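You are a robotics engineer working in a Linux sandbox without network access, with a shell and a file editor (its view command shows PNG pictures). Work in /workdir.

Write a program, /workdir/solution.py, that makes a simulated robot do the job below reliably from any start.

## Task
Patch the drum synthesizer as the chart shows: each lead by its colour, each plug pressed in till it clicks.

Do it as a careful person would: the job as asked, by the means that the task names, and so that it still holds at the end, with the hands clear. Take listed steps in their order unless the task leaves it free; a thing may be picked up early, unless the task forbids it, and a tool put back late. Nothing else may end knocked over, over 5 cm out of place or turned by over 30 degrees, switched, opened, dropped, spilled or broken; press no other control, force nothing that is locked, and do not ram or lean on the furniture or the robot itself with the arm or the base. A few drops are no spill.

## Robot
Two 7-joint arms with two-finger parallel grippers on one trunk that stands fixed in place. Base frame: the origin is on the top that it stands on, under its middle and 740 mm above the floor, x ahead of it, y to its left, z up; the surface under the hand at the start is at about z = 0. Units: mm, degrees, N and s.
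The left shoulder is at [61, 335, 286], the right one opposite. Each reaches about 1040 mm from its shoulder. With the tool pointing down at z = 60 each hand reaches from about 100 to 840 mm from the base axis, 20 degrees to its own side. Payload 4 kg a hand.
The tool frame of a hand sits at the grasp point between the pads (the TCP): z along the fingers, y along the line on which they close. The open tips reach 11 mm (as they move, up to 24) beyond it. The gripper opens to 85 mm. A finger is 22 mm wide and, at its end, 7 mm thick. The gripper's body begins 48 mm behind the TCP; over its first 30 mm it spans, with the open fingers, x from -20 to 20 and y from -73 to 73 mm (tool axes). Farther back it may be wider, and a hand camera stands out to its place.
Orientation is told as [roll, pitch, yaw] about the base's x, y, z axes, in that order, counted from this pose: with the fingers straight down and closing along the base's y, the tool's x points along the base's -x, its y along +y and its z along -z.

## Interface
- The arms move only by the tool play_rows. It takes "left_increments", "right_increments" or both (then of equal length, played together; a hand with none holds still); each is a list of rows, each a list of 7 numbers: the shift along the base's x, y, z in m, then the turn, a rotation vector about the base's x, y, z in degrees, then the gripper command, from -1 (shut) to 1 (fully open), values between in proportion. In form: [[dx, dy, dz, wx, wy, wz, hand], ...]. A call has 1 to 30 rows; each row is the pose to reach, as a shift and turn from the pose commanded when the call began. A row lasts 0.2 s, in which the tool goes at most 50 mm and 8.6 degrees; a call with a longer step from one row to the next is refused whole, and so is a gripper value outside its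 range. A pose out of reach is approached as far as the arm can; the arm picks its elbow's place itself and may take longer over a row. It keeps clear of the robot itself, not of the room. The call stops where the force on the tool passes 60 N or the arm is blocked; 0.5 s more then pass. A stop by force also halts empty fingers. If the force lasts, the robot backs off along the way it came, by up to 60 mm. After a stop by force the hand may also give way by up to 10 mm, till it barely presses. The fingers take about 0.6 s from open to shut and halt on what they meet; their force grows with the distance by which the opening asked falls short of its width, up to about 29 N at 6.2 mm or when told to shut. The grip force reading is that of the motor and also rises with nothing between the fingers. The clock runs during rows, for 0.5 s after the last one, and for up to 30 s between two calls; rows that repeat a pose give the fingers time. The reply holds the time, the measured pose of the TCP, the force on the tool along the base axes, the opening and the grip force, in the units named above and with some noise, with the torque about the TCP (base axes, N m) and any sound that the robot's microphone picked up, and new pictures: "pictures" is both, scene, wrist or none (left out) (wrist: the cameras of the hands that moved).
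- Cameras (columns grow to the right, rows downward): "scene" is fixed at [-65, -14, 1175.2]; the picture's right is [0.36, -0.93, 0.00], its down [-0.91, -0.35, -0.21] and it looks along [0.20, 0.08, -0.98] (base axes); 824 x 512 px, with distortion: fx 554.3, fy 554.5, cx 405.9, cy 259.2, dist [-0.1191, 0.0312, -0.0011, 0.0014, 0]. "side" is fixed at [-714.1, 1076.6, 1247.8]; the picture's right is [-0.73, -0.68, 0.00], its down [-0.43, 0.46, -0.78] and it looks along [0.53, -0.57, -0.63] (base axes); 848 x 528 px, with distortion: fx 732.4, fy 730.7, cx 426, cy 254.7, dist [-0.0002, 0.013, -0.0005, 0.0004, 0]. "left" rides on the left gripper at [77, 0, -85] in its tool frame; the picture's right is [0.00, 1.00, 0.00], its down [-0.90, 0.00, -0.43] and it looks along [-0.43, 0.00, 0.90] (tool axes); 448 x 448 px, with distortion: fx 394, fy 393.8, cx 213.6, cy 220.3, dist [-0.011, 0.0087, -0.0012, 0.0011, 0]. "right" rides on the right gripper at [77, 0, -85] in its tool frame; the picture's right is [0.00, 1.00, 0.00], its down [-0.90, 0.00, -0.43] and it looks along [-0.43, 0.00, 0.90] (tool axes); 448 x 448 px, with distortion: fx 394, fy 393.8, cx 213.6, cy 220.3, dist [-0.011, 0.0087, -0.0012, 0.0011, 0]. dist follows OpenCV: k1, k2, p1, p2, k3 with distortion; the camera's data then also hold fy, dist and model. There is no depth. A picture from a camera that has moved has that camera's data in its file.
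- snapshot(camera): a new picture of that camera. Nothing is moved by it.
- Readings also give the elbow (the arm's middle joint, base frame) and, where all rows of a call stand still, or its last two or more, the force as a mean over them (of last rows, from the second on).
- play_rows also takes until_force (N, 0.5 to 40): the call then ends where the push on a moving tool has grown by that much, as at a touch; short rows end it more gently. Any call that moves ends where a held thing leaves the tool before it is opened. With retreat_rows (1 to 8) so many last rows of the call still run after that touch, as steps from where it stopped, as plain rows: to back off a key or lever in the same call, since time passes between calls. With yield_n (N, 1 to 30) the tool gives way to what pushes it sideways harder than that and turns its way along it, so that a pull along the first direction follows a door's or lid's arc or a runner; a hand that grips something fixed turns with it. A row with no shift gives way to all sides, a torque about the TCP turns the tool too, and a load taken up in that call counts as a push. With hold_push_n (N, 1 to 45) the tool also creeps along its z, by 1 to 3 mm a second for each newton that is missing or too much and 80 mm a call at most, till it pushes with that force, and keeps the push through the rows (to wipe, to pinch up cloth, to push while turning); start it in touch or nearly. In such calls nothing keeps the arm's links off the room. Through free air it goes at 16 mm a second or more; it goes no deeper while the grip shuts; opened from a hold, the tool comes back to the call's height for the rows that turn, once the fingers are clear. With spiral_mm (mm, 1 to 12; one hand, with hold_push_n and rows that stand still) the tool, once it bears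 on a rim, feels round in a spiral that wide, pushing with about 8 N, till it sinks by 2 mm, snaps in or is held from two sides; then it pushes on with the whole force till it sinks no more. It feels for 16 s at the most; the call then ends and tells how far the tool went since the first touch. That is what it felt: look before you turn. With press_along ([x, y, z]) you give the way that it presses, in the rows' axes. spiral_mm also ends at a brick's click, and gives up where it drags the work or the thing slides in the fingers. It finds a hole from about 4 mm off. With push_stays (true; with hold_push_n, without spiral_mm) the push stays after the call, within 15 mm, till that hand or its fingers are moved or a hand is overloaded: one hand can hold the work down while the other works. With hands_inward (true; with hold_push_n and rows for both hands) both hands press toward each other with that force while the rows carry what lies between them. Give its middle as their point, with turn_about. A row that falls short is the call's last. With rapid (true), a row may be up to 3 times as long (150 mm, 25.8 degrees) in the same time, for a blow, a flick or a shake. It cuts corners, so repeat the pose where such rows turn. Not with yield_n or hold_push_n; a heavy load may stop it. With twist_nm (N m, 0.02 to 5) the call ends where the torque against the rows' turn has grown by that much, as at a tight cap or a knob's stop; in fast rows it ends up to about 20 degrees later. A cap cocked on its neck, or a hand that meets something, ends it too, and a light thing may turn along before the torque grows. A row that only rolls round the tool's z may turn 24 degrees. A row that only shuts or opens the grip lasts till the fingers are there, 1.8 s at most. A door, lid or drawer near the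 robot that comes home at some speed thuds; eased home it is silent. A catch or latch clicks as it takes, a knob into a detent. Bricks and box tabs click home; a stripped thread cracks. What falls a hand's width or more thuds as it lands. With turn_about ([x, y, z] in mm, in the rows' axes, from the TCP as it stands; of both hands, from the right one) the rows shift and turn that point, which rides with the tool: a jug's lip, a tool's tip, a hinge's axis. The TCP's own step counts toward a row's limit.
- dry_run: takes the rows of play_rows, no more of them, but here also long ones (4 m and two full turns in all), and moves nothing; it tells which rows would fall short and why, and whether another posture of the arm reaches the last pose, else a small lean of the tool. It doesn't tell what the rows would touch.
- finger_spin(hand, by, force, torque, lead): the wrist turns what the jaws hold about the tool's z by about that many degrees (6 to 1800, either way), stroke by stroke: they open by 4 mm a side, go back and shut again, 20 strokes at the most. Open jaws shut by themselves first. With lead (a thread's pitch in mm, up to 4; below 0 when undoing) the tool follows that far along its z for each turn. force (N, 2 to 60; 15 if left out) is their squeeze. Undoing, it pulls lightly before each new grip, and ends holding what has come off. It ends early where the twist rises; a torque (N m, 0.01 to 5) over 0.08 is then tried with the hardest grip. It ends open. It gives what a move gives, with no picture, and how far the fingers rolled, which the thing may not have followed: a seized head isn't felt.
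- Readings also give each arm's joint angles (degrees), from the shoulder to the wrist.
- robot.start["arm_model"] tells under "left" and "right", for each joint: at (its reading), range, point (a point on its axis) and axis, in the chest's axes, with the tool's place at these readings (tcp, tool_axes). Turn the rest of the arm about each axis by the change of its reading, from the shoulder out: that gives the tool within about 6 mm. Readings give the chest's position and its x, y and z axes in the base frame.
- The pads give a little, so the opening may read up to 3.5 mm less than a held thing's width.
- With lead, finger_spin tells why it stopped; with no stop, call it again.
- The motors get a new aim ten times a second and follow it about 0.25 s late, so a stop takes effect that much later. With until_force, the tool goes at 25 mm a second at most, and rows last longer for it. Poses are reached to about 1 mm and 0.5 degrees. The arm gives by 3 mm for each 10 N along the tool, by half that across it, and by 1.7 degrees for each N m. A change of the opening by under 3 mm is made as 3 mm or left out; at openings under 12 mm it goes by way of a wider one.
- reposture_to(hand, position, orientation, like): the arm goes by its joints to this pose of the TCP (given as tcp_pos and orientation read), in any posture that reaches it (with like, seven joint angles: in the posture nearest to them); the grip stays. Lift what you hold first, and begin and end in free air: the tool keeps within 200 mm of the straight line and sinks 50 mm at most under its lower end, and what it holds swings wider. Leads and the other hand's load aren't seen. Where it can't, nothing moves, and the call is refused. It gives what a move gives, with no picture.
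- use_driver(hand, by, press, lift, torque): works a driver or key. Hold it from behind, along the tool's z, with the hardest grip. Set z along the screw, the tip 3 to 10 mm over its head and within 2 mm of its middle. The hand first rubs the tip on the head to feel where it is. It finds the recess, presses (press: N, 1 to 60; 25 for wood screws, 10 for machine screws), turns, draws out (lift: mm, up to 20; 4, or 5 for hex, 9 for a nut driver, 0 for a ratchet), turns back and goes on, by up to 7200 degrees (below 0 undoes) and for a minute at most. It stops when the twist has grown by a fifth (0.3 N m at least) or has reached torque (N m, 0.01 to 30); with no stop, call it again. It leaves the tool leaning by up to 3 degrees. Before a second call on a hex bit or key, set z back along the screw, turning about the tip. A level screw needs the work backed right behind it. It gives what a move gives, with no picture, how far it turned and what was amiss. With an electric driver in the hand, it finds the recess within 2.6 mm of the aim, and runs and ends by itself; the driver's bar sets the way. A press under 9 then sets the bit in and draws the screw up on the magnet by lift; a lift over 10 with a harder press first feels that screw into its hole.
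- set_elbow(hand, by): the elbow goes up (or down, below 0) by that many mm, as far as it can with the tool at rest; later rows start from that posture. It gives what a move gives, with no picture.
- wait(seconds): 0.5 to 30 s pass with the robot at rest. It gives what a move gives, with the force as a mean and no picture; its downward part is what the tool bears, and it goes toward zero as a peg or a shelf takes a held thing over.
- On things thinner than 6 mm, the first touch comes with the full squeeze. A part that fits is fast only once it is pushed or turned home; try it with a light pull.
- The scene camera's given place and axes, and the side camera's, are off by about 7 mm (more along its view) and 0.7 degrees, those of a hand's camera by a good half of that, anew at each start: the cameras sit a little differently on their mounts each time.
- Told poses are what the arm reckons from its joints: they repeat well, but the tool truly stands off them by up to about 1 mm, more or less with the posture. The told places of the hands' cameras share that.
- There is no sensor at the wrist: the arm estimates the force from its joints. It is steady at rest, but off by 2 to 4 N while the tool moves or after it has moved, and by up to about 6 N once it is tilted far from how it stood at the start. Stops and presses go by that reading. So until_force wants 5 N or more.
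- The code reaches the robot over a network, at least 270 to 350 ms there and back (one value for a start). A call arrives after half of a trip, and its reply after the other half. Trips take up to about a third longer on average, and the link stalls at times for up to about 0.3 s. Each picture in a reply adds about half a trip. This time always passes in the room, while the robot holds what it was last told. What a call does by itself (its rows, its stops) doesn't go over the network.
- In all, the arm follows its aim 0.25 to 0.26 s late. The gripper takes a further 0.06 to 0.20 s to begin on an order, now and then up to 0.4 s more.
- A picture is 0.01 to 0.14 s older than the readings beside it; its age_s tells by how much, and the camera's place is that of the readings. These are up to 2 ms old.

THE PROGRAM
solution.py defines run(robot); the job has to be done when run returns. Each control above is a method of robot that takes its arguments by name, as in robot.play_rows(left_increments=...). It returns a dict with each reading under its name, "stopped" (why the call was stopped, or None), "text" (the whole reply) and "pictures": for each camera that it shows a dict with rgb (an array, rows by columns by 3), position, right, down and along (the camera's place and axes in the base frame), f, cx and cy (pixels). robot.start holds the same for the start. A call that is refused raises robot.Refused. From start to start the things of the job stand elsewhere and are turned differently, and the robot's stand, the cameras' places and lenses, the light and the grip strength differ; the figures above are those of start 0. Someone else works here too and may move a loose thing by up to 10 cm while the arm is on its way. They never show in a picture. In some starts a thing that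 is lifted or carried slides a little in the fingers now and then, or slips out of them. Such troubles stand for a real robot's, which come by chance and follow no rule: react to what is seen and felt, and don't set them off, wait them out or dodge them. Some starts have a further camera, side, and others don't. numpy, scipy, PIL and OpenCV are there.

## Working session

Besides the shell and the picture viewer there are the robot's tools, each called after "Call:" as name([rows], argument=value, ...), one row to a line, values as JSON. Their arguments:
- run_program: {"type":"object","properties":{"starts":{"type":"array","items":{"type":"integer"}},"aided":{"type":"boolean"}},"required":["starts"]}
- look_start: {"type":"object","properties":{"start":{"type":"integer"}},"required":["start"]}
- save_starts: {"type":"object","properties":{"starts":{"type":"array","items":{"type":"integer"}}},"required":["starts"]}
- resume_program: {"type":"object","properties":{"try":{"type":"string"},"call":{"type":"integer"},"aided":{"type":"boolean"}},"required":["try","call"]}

Start 0 reads:
t: 0.0
left_tcp_pos: [447.7, 105.1, 261.0]
left_orientation: [0.0, 0.0, -0.1]
left_contact_force: [0.0, 0.0, 0.0]
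left_moment: [0.0, 0.0, 0.0]
left_grip_width: 85.1
left_gripper_force: 0.1
left_joint angles: [11.0, 23.9, -27.9, 87.9, 11.6, 71.0, 139.5]
left_elbow: [225.8, 304.0, 672.0]
right_tcp_pos: [409.0, -209.9, 351.8]
right_orientation: [0.0, 0.0, -0.2]
right_contact_force: [0.0, 0.0, 0.0]
right_moment: [0.0, 0.0, 0.0]
right_grip_width: 85.1
right_gripper_force: 0.0
right_joint angles: [-33.5, 20.6, -73.2, 88.2, 19.8, 85.9, 139.7]
right_elbow: [173.1, -417.0, 682.0]
chest position: [0.2, -0.0, 286.0]
chest axes: [[1.0, -0.0004, 0.0], [0.0004, 1.0, 0.0], [0.0, 0.0, 1.0]]
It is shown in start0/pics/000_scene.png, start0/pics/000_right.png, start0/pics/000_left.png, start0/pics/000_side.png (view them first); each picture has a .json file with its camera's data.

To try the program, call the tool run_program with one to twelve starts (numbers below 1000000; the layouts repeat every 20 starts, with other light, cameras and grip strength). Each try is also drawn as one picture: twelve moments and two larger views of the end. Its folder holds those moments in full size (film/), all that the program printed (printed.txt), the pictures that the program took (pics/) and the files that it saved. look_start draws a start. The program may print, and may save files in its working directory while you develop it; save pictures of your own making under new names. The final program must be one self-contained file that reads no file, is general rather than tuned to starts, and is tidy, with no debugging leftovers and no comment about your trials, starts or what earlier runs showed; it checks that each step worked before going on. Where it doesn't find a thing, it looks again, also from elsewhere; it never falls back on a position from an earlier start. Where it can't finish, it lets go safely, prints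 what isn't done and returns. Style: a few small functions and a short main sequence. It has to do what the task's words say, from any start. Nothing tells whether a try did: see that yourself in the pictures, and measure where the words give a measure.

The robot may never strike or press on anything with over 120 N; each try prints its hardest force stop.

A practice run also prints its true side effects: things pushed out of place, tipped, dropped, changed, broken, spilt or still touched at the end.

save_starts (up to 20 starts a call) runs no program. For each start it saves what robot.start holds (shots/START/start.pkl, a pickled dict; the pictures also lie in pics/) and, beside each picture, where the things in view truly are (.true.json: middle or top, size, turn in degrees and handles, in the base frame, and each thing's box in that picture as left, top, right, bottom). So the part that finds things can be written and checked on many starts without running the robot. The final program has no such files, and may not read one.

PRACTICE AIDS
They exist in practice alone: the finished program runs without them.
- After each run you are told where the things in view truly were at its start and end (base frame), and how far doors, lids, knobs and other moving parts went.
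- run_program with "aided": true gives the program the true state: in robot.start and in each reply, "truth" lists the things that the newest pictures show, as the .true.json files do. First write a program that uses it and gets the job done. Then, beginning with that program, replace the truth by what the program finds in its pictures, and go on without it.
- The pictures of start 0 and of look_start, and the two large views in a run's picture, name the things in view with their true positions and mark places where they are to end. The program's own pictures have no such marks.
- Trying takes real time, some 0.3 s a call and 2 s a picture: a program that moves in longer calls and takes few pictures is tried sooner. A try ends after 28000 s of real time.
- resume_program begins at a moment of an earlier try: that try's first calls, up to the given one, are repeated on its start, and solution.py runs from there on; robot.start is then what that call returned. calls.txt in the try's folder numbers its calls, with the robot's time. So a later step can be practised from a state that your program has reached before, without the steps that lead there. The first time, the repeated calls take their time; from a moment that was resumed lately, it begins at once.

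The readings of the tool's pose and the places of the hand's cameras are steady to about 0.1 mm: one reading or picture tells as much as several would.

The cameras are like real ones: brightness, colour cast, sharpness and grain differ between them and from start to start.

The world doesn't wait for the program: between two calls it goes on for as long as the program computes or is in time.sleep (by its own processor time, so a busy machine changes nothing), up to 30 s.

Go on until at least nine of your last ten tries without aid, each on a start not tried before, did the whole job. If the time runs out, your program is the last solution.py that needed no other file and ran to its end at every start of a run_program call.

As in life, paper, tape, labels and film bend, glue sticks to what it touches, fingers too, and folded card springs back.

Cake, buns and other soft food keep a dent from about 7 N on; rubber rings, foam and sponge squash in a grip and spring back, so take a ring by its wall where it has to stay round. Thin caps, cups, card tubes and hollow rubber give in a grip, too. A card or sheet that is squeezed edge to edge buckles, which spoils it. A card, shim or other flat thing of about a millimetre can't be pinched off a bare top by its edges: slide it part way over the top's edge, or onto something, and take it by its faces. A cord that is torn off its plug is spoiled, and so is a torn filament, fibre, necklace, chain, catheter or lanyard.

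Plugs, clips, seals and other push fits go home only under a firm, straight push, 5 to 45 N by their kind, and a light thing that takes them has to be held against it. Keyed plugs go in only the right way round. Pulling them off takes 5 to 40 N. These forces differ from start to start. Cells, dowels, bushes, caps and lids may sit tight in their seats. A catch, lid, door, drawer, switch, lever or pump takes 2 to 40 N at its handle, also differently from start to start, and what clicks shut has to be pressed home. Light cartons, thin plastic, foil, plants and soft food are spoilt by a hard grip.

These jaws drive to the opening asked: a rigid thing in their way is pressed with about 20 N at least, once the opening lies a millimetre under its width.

```bash
cd /workdir; ls -laR . | head -50; cat start0/pics/*.json; nproc; python3 -c "import cv2, scipy, numpy; print(cv2.__version__, scipy.__version__, numpy.__version__)"
```

```text
.:
total 16
drwxr-xr-x  4 agent agent 4096 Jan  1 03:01 .
drwxr-xr-x 22 root  root  4096 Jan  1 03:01 ..
drwxr-xr-x  2 agent agent 4096 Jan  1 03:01 pics
drwxr-xr-x  3 agent agent 4096 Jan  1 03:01 start0

./pics:
total 8
drwxr-xr-x 2 agent agent 4096 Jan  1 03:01 .
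drwxr-xr-x 4 agent agent 4096 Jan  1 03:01 ..

./start0:
total 12
drwxr-xr-x 3 agent agent 4096 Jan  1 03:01 .
drwxr-xr-x 4 agent agent 4096 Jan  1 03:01 ..
drwxr-xr-x 2 agent agent 4096 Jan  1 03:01 pics

./start0/pics:
total 1816
drwxr-xr-x 2 agent agent   4096 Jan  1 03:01 .
drwxr-xr-x 3 agent agent   4096 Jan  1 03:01 ..
-rw-r--r-- 1 agent agent    272 Jan  1  1970 000_left.json
-rw-r--r-- 1 agent agent 272642 Jan  1  1970 000_left.png
-rw-r--r-- 1 agent agent    270 Jan  1  1970 000_right.json
-rw-r--r-- 1 agent agent 253231 Jan  1  1970 000_right.png
-rw-r--r-- 1 agent agent    273 Jan  1  1970 000_scene.json
-rw-r--r-- 1 agent agent 637219 Jan  1  1970 000_scene.png
-rw-r--r-- 1 agent agent    274 Jan  1  1970 000_side.json
-rw-r--r-- 1 agent agent 665442 Jan  1  1970 000_side.png
{"position": [371.0, 106.0, 345.8], "right": [0.0007, 1.0, -0.0002], "down": [0.9027, -0.0005, 0.4303], "along": [0.4303, -0.0005, -0.9027], "f": 394.0, "cx": 213.6, "cy": 220.3, "fy": 393.8, "dist": [-0.011, 0.0087, -0.0012, 0.0011, 0], "model": "radial", "age_s": 0.039}{"position": [331.1, -209.5, 435.7], "right": [0.0027, 1.0, -0.0009], "down": [0.903, -0.0021, 0.4297], "along": [0.4297, -0.002, -0.903], "f": 394.0, "cx": 213.6, "cy": 220.3, "fy": 393.8, "dist": [-0.011, 0.0087, -0.0012, 0.0011, 0], "model": "radial", "age_s": 0.043}{"position": [-65.0, -14.0, 1175.2], "right": [0.3619, -0.9322, 0.0], "down": [-0.9108, -0.3536, -0.213], "along": [0.1986, 0.0771, -0.977], "f": 554.3, "cx": 405.9, "cy": 259.2, "fy": 554.5, "dist": [-0.1191, 0.0312, -0.0011, 0.0014, 0], "model": "radial", "age_s": 0.029}{"position": [-714.1, 1076.6, 1247.8], "right": [-0.729, -0.6845, 0.0], "down": [-0.4282, 0.456, -0.7802], "along": [0.534, -0.5688, -0.6255], "f": 732.4, "cx": 426.0, "cy": 254.7, "fy":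 730.7, "dist": [-0.0002, 0.013, -0.0005, 0.0004, 0], "model": "radial", "age_s": 0.046}2
4.12.0 1.16.1 2.3.5
```

View /workdir/start0/pics/000_scene.png

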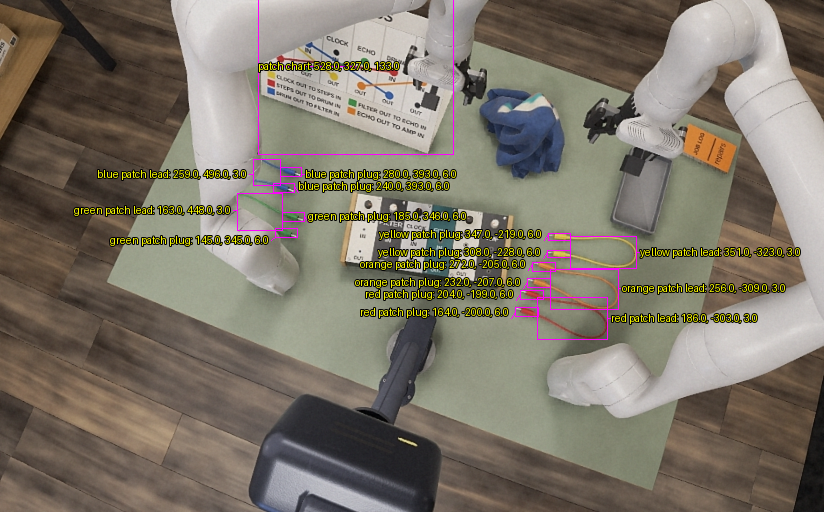

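View /workdir/start0/pics/000_right.png

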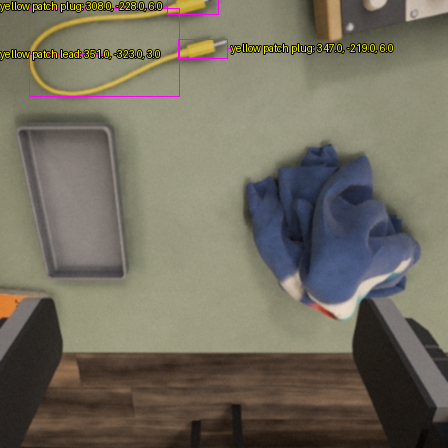

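View /workdir/start0/pics/000_left.png

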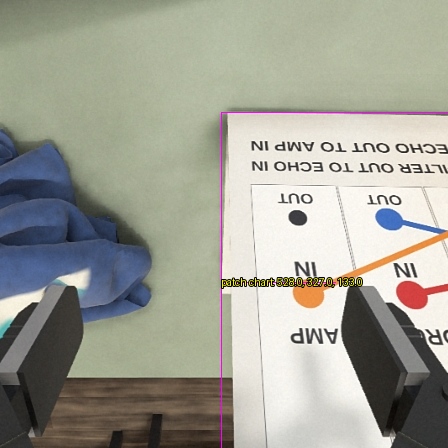

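View /workdir/start0/pics/000_side.png

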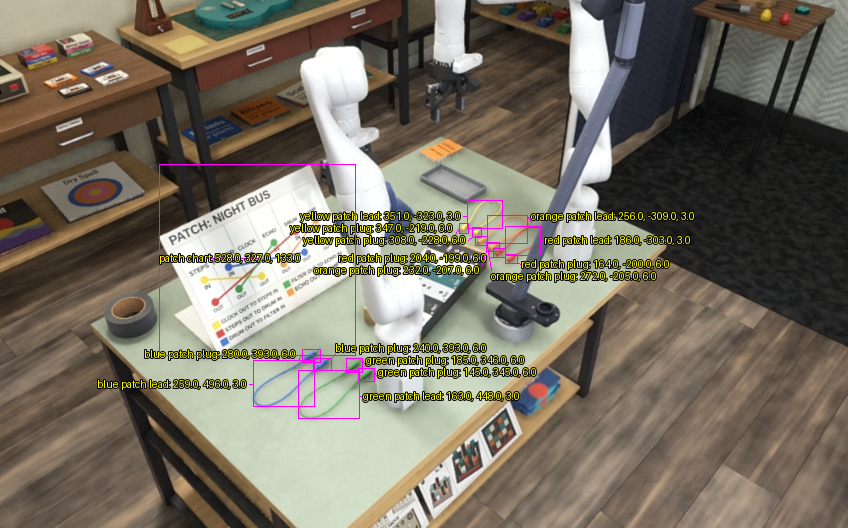

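Call:
save_starts(starts=[0,1,2,3,4,5,6,7,8,9,10,11,12,13,14,15,16,17,18,19])

```text
shots/0: start.pkl, pics/000_scene.true.json, pics/000_right.true.json, pics/000_left.true.json, pics/000_side.true.json
shots/1: start.pkl, pics/000_scene.true.json, pics/000_right.true.json, pics/000_left.true.json, pics/000_side.true.json
shots/2: start.pkl, pics/000_scene.true.json, pics/000_right.true.json, pics/000_left.true.json, pics/000_side.true.json
shots/3: start.pkl, pics/000_scene.true.json, pics/000_right.true.json, pics/000_left.true.json, pics/000_side.true.json
shots/4: start.pkl, pics/000_scene.true.json, pics/000_right.true.json, pics/000_left.true.json, pics/000_side.true.json
shots/5: start.pkl, pics/000_scene.true.json, pics/000_right.true.json, pics/000_left.true.json, pics/000_side.true.json
shots/6: start.pkl, pics/000_scene.true.json, pics/000_right.true.json, pics/000_left.true.json, pics/000_side.true.json
shots/7: start.pkl, pics/000_scene.true.json, pics/000_right.true.json, pics/000_left.true.json, pics/000_side.true.json
shots/8: start.pkl, pics/000_scene.true.json, pics/000_right.true.json, pics/000_left.true.json, pics/000_side.true.json
shots/9: start.pkl, pics/000_scene.true.json, pics/000_right.true.json, pics/000_left.true.json, pics/000_side.true.json
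shots/10: start.pkl, pics/000_scene.true.json, pics/000_right.true.json, pics/000_left.true.json, pics/000_side.true.json
shots/11: start.pkl, pics/000_scene.true.json, pics/000_right.true.json, pics/000_left.true.json, pics/000_side.true.json
shots/12: start.pkl, pics/000_scene.true.json, pics/000_right.true.json, pics/000_left.true.json, pics/000_side.true.json
shots/13: start.pkl, pics/000_scene.true.json, pics/000_right.true.json, pics/000_left.true.json, pics/000_side.true.json
shots/14: start.pkl, pics/000_scene.true.json, pics/000_right.true.json, pics/000_left.true.json, pics/000_side.true.json
shots/15: start.pkl, pics/000_scene.true.json, pics/000_right.true.json, pics/000_left.true.json, pics/000_side.true.json
shots/16: start.pkl, pics/000_scene.true.json, pics/000_right.true.json, pics/000_left.true.json, pics/000_side.true.json
shots/17: start.pkl, pics/000_scene.true.json, pics/000_right.true.json, pics/000_left.true.json, pics/000_side.true.json
shots/18: start.pkl, pics/000_scene.true.json, pics/000_right.true.json, pics/000_left.true.json, pics/000_side.true.json
shots/19: start.pkl, pics/000_scene.true.json, pics/000_right.true.json, pics/000_left.true.json, pics/000_side.true.json
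```

```bash
cd /workdir; ls -R shots/0; cat shots/0/pics/000_scene.true.json; echo; python3 -c "
import pickle
s=pickle.load(open('shots/0/start.pkl','rb'))
for k,v in s.items():
    if k!='pictures': print(k,':',v)
for k,v in s['pictures'].items():
    print(k,{a:(b if a!='rgb' else b.shape) for a,b in v.items()})
"
```

```text
shots/0:
pics
start.pkl

shots/0/pics:
000_left.json
000_left.png
000_left.true.json
000_right.json
000_right.png
000_right.true.json
000_scene.json
000_scene.png
000_scene.true.json
000_side.json
000_side.png
000_side.true.json
{"time_s": 0.0, "things": [{"name": "yellow patch lead", "centre": [351.0, -323.0, 3.0], "corners": [[345.0, -388.0, 2.0], [383.0, -383.0, 2.0], [352.0, -241.0, 6.0], [313.0, -250.0, 6.0]], "top_z": 6.0, "box": [570, 236, 636, 268]}, {"name": "yellow patch plug", "centre": [308.0, -228.0, 6.0], "size": [12.0, 12.0, 50.0], "yaw": 21.0, "tilt": 90, "foot_top_z": [0.0, 12.0], "box": [547, 250, 570, 257]}, {"name": "yellow patch plug", "centre": [347.0, -219.0, 6.0], "size": [12.0, 12.0, 50.0], "yaw": 16.0, "tilt": 90, "foot_top_z": [0.0, 12.0], "box": [548, 233, 570, 240]}, {"name": "red patch lead", "centre": [186.0, -303.0, 3.0], "corners": [[170.0, -368.0, 2.0], [206.0, -367.0, 2.0], [204.0, -222.0, 6.0], [164.0, -223.0, 6.0]], "top_z": 6.0, "box": [537, 297, 607, 339]}, {"name": "red patch plug", "centre": [164.0, -200.0, 6.0], "size": [12.0, 12.0, 50.0], "yaw": 10.0, "tilt": 90, "foot_top_z": [0.0, 12.0], "box": [515, 307, 538, 316]}, {"name": "red patch plug", "centre": [204.0, -199.0, 6.0], "size": [12.0, 12.0, 50.0], "yaw": 4.0, "tilt": 90, "foot_top_z": [0.0, 12.0], "box": [520, 290, 543, 299]}, {"name": "blue patch lead", "centre": [259.0, 496.0, 3.0], "corners": [[240.0, 416.0, 6.0], [280.0, 416.0, 6.0], [277.0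, 556.0, 2.0], [240.0, 557.0, 2.0]], "top_z": 6.0, "box": [253, 159, 280, 185]}, {"name": "blue patch plug", "centre": [280.0, 393.0, 6.0], "size": [12.0, 12.0, 50.0], "yaw": -172.0, "tilt": 90, "foot_top_z": [0.0, 12.0], "box": [280, 167, 301, 176]}, {"name": "blue patch plug", "centre": [240.0, 393.0, 6.0], "size": [12.0, 12.0, 50.0], "yaw": -177.0, "tilt": 90, "foot_top_z": [0.0, 12.0], "box": [273, 183, 294, 192]}, {"name": "green patch lead", "centre": [163.0, 448.0, 3.0], "corners": [[144.0, 368.0, 6.0], [184.0, 369.0, 6.0], [180.0, 509.0, 2.0], [143.0, 509.0, 2.0]], "top_z": 6.0, "box": [237, 193, 282, 230]}, {"name": "green patch plug", "centre": [185.0, 346.0, 6.0], "size": [12.0, 12.0, 50.0], "yaw": -172.0, "tilt": 90, "foot_top_z": [0.0, 12.0], "box": [282, 212, 304, 221]}, {"name": "green patch plug", "centre": [145.0, 345.0, 6.0], "size": [12.0, 12.0, 50.0], "yaw": -177.0, "tilt": 90, "foot_top_z": [0.0, 12.0], "box": [275, 228, 297, 237]}, {"name": "orange patch lead", "centre": [256.0, -309.0, 3.0], "corners": [[240.0, -374.0, 2.0], [279.0, -369.0, 2.0], [273.0, -228.0, 6.0], [233.0, -230.0, 6.0]], "top_z": 6.0, "box": [550, 269, 618, 309]}, {"name": "orange patch plug", "centre": [232.0, -207.0, 6.0], "size": [12.0, 12.0, 50.0], "yaw": 10.0, "tilt": 90, "foot_top_z": [0.0, 12.0], "box": [527, 278, 550, 287]}, {"name": "orange patch plug", "centre": [272.0, -205.0, 6.0], "size": [12.0, 12.0, 50.0], "yaw": 4.0, "tilt": 90, "foot_top_z": [0.0, 12.0], "box": [532, 262, 555, 271]}, {"name": "patch chart", "centre": [528.0, 327.0, 133.0], "size": [420.0, 193.0, 265.0], "yaw": -91.0, "tilt": 0, "foot_top_z": [0.0, 265.0], "box": [258, -16, 453, 154]}]}
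stopped : None
text : t: 0.0
left_tcp_pos: [447.7, 105.1, 261.0]
left_orientation: [0.0, 0.0, -0.1]
left_contact_force: [0.0, 0.0, 0.0]
left_moment: [0.0, 0.0, 0.0]
left_grip_width: 85.1
left_gripper_force: 0.1
left_joint angles: [11.0, 23.9, -27.9, 87.9, 11.6, 71.0, 139.5]
left_elbow: [225.8, 304.0, 672.0]
right_tcp_pos: [409.0, -209.9, 351.8]
right_orientation: [0.0, 0.0, -0.2]
right_contact_force: [0.0, 0.0, 0.0]
right_moment: [0.0, 0.0, 0.0]
right_grip_width: 85.1
right_gripper_force: 0.0
right_joint angles: [-33.5, 20.6, -73.2, 88.2, 19.8, 85.9, 139.7]
right_elbow: [173.1, -417.0, 682.0]
chest position: [0.2, -0.0, 286.0]
chest axes: [[1.0, -0.0004, 0.0], [0.0004, 1.0, 0.0], [0.0, 0.0, 1.0]]
t : 0.0
left_tcp_pos : [447.7, 105.1, 261.0]
left_orientation : [0.0, 0.0, -0.1]
left_contact_force : [0.0, 0.0, 0.0]
left_moment : [0.0, 0.0, 0.0]
left_grip_width : 85.1
left_gripper_force : 0.1
left_joint angles : [11.0, 23.9, -27.9, 87.9, 11.6, 71.0, 139.5]
left_elbow : [225.8, 304.0, 672.0]
right_tcp_pos : [409.0, -209.9, 351.8]
right_orientation : [0.0, 0.0, -0.2]
right_contact_force : [0.0, 0.0, 0.0]
right_moment : [0.0, 0.0, 0.0]
right_grip_width : 85.1
right_gripper_force : 0.0
right_joint angles : [-33.5, 20.6, -73.2, 88.2, 19.8, 85.9, 139.7]
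right_elbow : [173.1, -417.0, 682.0]
chest position : [0.2, -0.0, 286.0]
chest axes : [[1.0, -0.0004, 0.0], [0.0004, 1.0, 0.0], [0.0, 0.0, 1.0]]
arm_model : {'left': {'at': [10.99, 23.9, -27.87, 87.94, 11.55, 71.03, 139.46], 'range': [[-175.0, 175.0], [-126.0, 126.0], [-175.0, 175.0], [2.0, 145.0], [-175.0, 175.0], [-117.0, 117.0], [-175.0, 175.0]], 'point': [[60.0, 330.0, -128.3], [61.0, 335.3, 0.0], [145.9, 325.3, 192.4], [225.8, 304.0, 385.9], [371.7, 170.8, 319.4], [447.7, 105.4, 285.0], [447.6, 105.3, 117.5]], 'axis': [[0.0, 0.0, -1.0], [0.1906, 0.9817, 0.0], [0.3977, -0.0772, 0.9143], [0.5881, 0.7863, -0.1894], [0.7181, -0.6154, -0.325], [0.6507, 0.7593, 0.0], [0.0, 0.0, -1.0]], 'slides': [False, False, False, False, False, False, False], 'tcp': [447.6, 105.3, -24.5], 'tool_axes': [[-1.0, 0.001, 0.0], [0.001, 1.0, 0.0], [0.0, 0.0, -1.0]]}, 'right': {'at': [-33.45, 20.61, -73.18, 88.16, 19.77, 85.93, 139.73], 'range': [[-175.0, 175.0], [-126.0, 126.0], [-175.0, 175.0], [2.0, 145.0], [-175.0, 175.0], [-117.0, 117.0], [-175.0, 175.0]], 'point': [[60.0, -330.0, -128.3], [57.0, -334.5, 0.0], [115.3, -380.6, 197.0], [173.3, -416.8, 396.0], [328.6, -278.1, 383.2], [409.3, -209.9, 375.6], [409.1, -209.9, 208.2]], 'axis': [[0.0, 0.0, 1.0], [0.5512, 0.8344, 0.0], [-0.2937, 0.194, -0.936], [-0.588, 0.7353, 0.3369], [-0.7627, -0.6427, 0.0717], [-0.6444, 0.7647, -0.0004], [0.0002, 0.0007, 1.0]], 'slides': [False, False, False, False, False, False, False], 'tcp': [409.1, -210.0, 66.1], 'tool_axes': [[-1.0, 0.0025, 0.0002], [0.0025, 1.0, -0.0007], [-0.0002, -0.0007, -1.0]]}}
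scene {'position': array([ -65. ,  -14. , 1175.2]), 'right': array([ 0.3619, -0.9322,  0.    ]), 'down': array([-0.9108, -0.3536, -0.213 ]), 'along': array([ 0.1986,  0.0771, -0.977 ]), 'f': 554.3, 'cx': 405.9, 'cy': 259.2, 'fy': 554.5, 'dist': array([-0.1191,  0.0312, -0.0011,  0.0014,  0.    ]), 'model': 'radial', 'age_s': 0.029, 'rgb': (512, 824, 3)}
right {'position': array([ 331.1, -209.5,  435.7]), 'right': array([ 2.7e-03,  1.0e+00, -9.0e-04]), 'down': array([ 0.903 , -0.0021,  0.4297]), 'along': array([ 0.4297, -0.002 , -0.903 ]), 'f': 394.0, 'cx': 213.6, 'cy': 220.3, 'fy': 393.8, 'dist': array([-0.011 ,  0.0087, -0.0012,  0.0011,  0.    ]), 'model': 'radial', 'age_s': 0.043, 'rgb': (448, 448, 3)}
left {'position': array([371. , 106. , 345.8]), 'right': array([ 7.e-04,  1.e+00, -2.e-04]), 'down': array([ 9.027e-01, -5.000e-04,  4.303e-01]), 'along': array([ 4.303e-01, -5.000e-04, -9.027e-01]), 'f': 394.0, 'cx': 213.6, 'cy': 220.3, 'fy': 393.8, 'dist': array([-0.011 ,  0.0087, -0.0012,  0.0011,  0.    ]), 'model': 'radial', 'age_s': 0.039, 'rgb': (448, 448, 3)}
side {'position': array([-714.1, 1076.6, 1247.8]), 'right': array([-0.729 , -0.6845,  0.    ]), 'down': array([-0.4282,  0.456 , -0.7802]), 'along': array([ 0.534 , -0.5688, -0.6255]), 'f': 732.4, 'cx': 426.0, 'cy': 254.7, 'fy': 730.7, 'dist': array([-0.0002,  0.013 , -0.0005,  0.0004,  0.    ]), 'model': 'radial', 'age_s': 0.046, 'rgb': (528, 848, 3)}
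```

```bash
cd /workdir; mkdir -p w; python3 -c "
import pickle,cv2,numpy as np
ims=[]
for i in range(20):
    s=pickle.load(open(f'shots/{i}/start.pkl','rb'))
    im=s['pictures']['scene']['rgb'][:,:,::-1].copy()
    print(i,im.shape,s['pictures']['scene']['position'],s['pictures']['scene']['f'],s['left_tcp_pos'],s['right_tcp_pos'],s['chest position'],list(s['pictures']), s['pictures']['left']['rgb'].shape, s['pictures']['left']['f'])
    im=cv2.resize(im,(824,512))
    cv2.putText(im,str(i),(10,30),0,1,(0,255,255),2)
    ims.append(im)
for k in range(5):
    a=ims[4*k:4*k+4]
    cv2.imwrite(f'w/m{k}.png',np.vstack([np.hstack(a[:2]),np.hstack(a[2:])]))
"
```

```text
0 (512, 824, 3) [ -65.   -14.  1175.2] 554.3 [447.7, 105.1, 261.0] [409.0, -209.9, 351.8] [0.2, -0.0, 286.0] ['scene', 'right', 'left', 'side'] (448, 448, 3) 394.0
1 (512, 824, 3) [ 899.  -688.9  454.9] 625.2 [439.3, 134.9, 318.9] [448.3, -307.3, 327.5] [-0.2, 0.1, 285.9] ['scene', 'right', 'left', 'side'] (448, 448, 3) 394.0
2 (512, 824, 3) [  50.   187.6 1539.9] 625.2 [478.7, 404.9, 322.1] [375.7, -15.4, 347.7] [0.1, 0.1, 285.7] ['scene', 'right', 'left', 'side'] (448, 448, 3) 394.0
3 (512, 824, 3) [   69.9 -1001.4   396.9] 625.2 [441.4, 126.1, 291.7] [481.0, -254.3, 261.1] [0.1, 0.0, 286.0] ['scene', 'right', 'left', 'side'] (448, 448, 3) 394.0
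4 (512, 824, 3) [ 815.  -778.9  517.9] 625.2 [460.0, -0.9, 368.4] [485.7, -385.3, 310.9] [-0.1, -0.0, 285.8] ['scene', 'right', 'left', 'side'] (448, 448, 3) 394.0
5 (512, 824, 3) [ 505.5  101.4 1128.1] 625.2 [469.5, 429.2, 314.1] [498.8, -335.1, 244.4] [-0.0, -0.1, 285.9] ['scene', 'right', 'left', 'side'] (448, 448, 3) 394.0
6 (512, 824, 3) [ -70.1 -201.8 1099.7] 418.1 [506.2, 429.2, 329.2] [375.5, -17.7, 339.2] [0.0, 0.0, 285.9] ['scene', 'right', 'left', 'side'] (448, 448, 3) 394.0
7 (512, 824, 3) [-266.1 -268.8 1444.2] 625.2 [448.2, 103.4, 270.1] [494.7, -224.6, 292.1] [-0.2, 0.1, 285.8] ['scene', 'right', 'left', 'side'] (448, 448, 3) 394.0
8 (512, 824, 3) [421.5 746.3 777.5] 445.4 [435.5, 146.8, 279.5] [479.1, -257.1, 335.2] [-0.0, 0.1, 285.8] ['scene', 'right', 'left', 'side'] (448, 448, 3) 394.0
9 (512, 824, 3) [ 874.9 -583.4  558.3] 604.3 [483.1, 248.6, 345.0] [441.5, -128.8, 263.0] [0.0, -0.1, 285.7] ['scene', 'right', 'left', 'side'] (448, 448, 3) 394.0
10 (512, 824, 3) [ 843.  -723.8  466. ] 625.2 [446.0, 112.3, 288.9] [447.2, -308.7, 289.9] [-0.1, -0.2, 285.9] ['scene', 'right', 'left', 'side'] (448, 448, 3) 394.0
11 (512, 824, 3) [157.9 990.8 377.4] 591.5 [434.2, 150.7, 315.8] [446.8, -309.8, 320.7] [0.2, 0.0, 285.9] ['scene', 'right', 'left', 'side'] (448, 448, 3) 394.0
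12 (512, 824, 3) [-164.1 -139.2 1092.4] 464.7 [471.3, 271.1, 340.0] [430.9, -160.7, 327.3] [-0.0, -0.1, 285.9] ['scene', 'right', 'left', 'side'] (448, 448, 3) 394.0
13 (512, 824, 3) [ -55.6 -107.5 1146.9] 425.2 [432.6, 156.9, 262.7] [476.9, -261.5, 324.8] [-0.2, 0.0, 285.8] ['scene', 'right', 'left', 'side'] (448, 448, 3) 394.0
14 (512, 824, 3) [ -17.5  -64.  1197.3] 483.6 [441.2, 129.3, 318.8] [463.4, -283.8, 286.9] [0.1, -0.0, 285.7] ['scene', 'right', 'left', 'side'] (448, 448, 3) 394.0
15 (512, 824, 3) [ -89.6  -22.7 1170.8] 522.9 [453.5, 77.0, 349.7] [480.8, -252.1, 301.3] [-0.0, 0.1, 285.8] ['scene', 'right', 'left', 'side'] (448, 448, 3) 394.0
16 (512, 824, 3) [-112.9   26.6 1151. ] 620.1 [368.3, 75.8, 339.9] [472.5, -269.2, 301.2] [-0.2, 0.1, 285.8] ['scene', 'right', 'left', 'side'] (448, 448, 3) 394.0
17 (512, 824, 3) [  80.   -48.7 1178.1] 443.9 [449.8, 94.9, 274.0] [415.9, -196.3, 338.1] [0.0, -0.1, 285.7] ['scene', 'right', 'left', 'side'] (448, 448, 3) 394.0
18 (512, 824, 3) [-345.9  739.2  433. ] 589.9 [366.6, 85.0, 357.3] [504.2, -321.0, 273.3] [0.1, -0.0, 285.7] ['scene', 'right', 'left', 'side'] (448, 448, 3) 394.0
19 (512, 824, 3) [  -3.6 -237.9 1119.9] 427.8 [422.8, 181.2, 287.3] [424.6, -176.9, 345.8] [-0.0, 0.2, 285.7] ['scene', 'right', 'left', 'side'] (448, 448, 3) 394.0
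```

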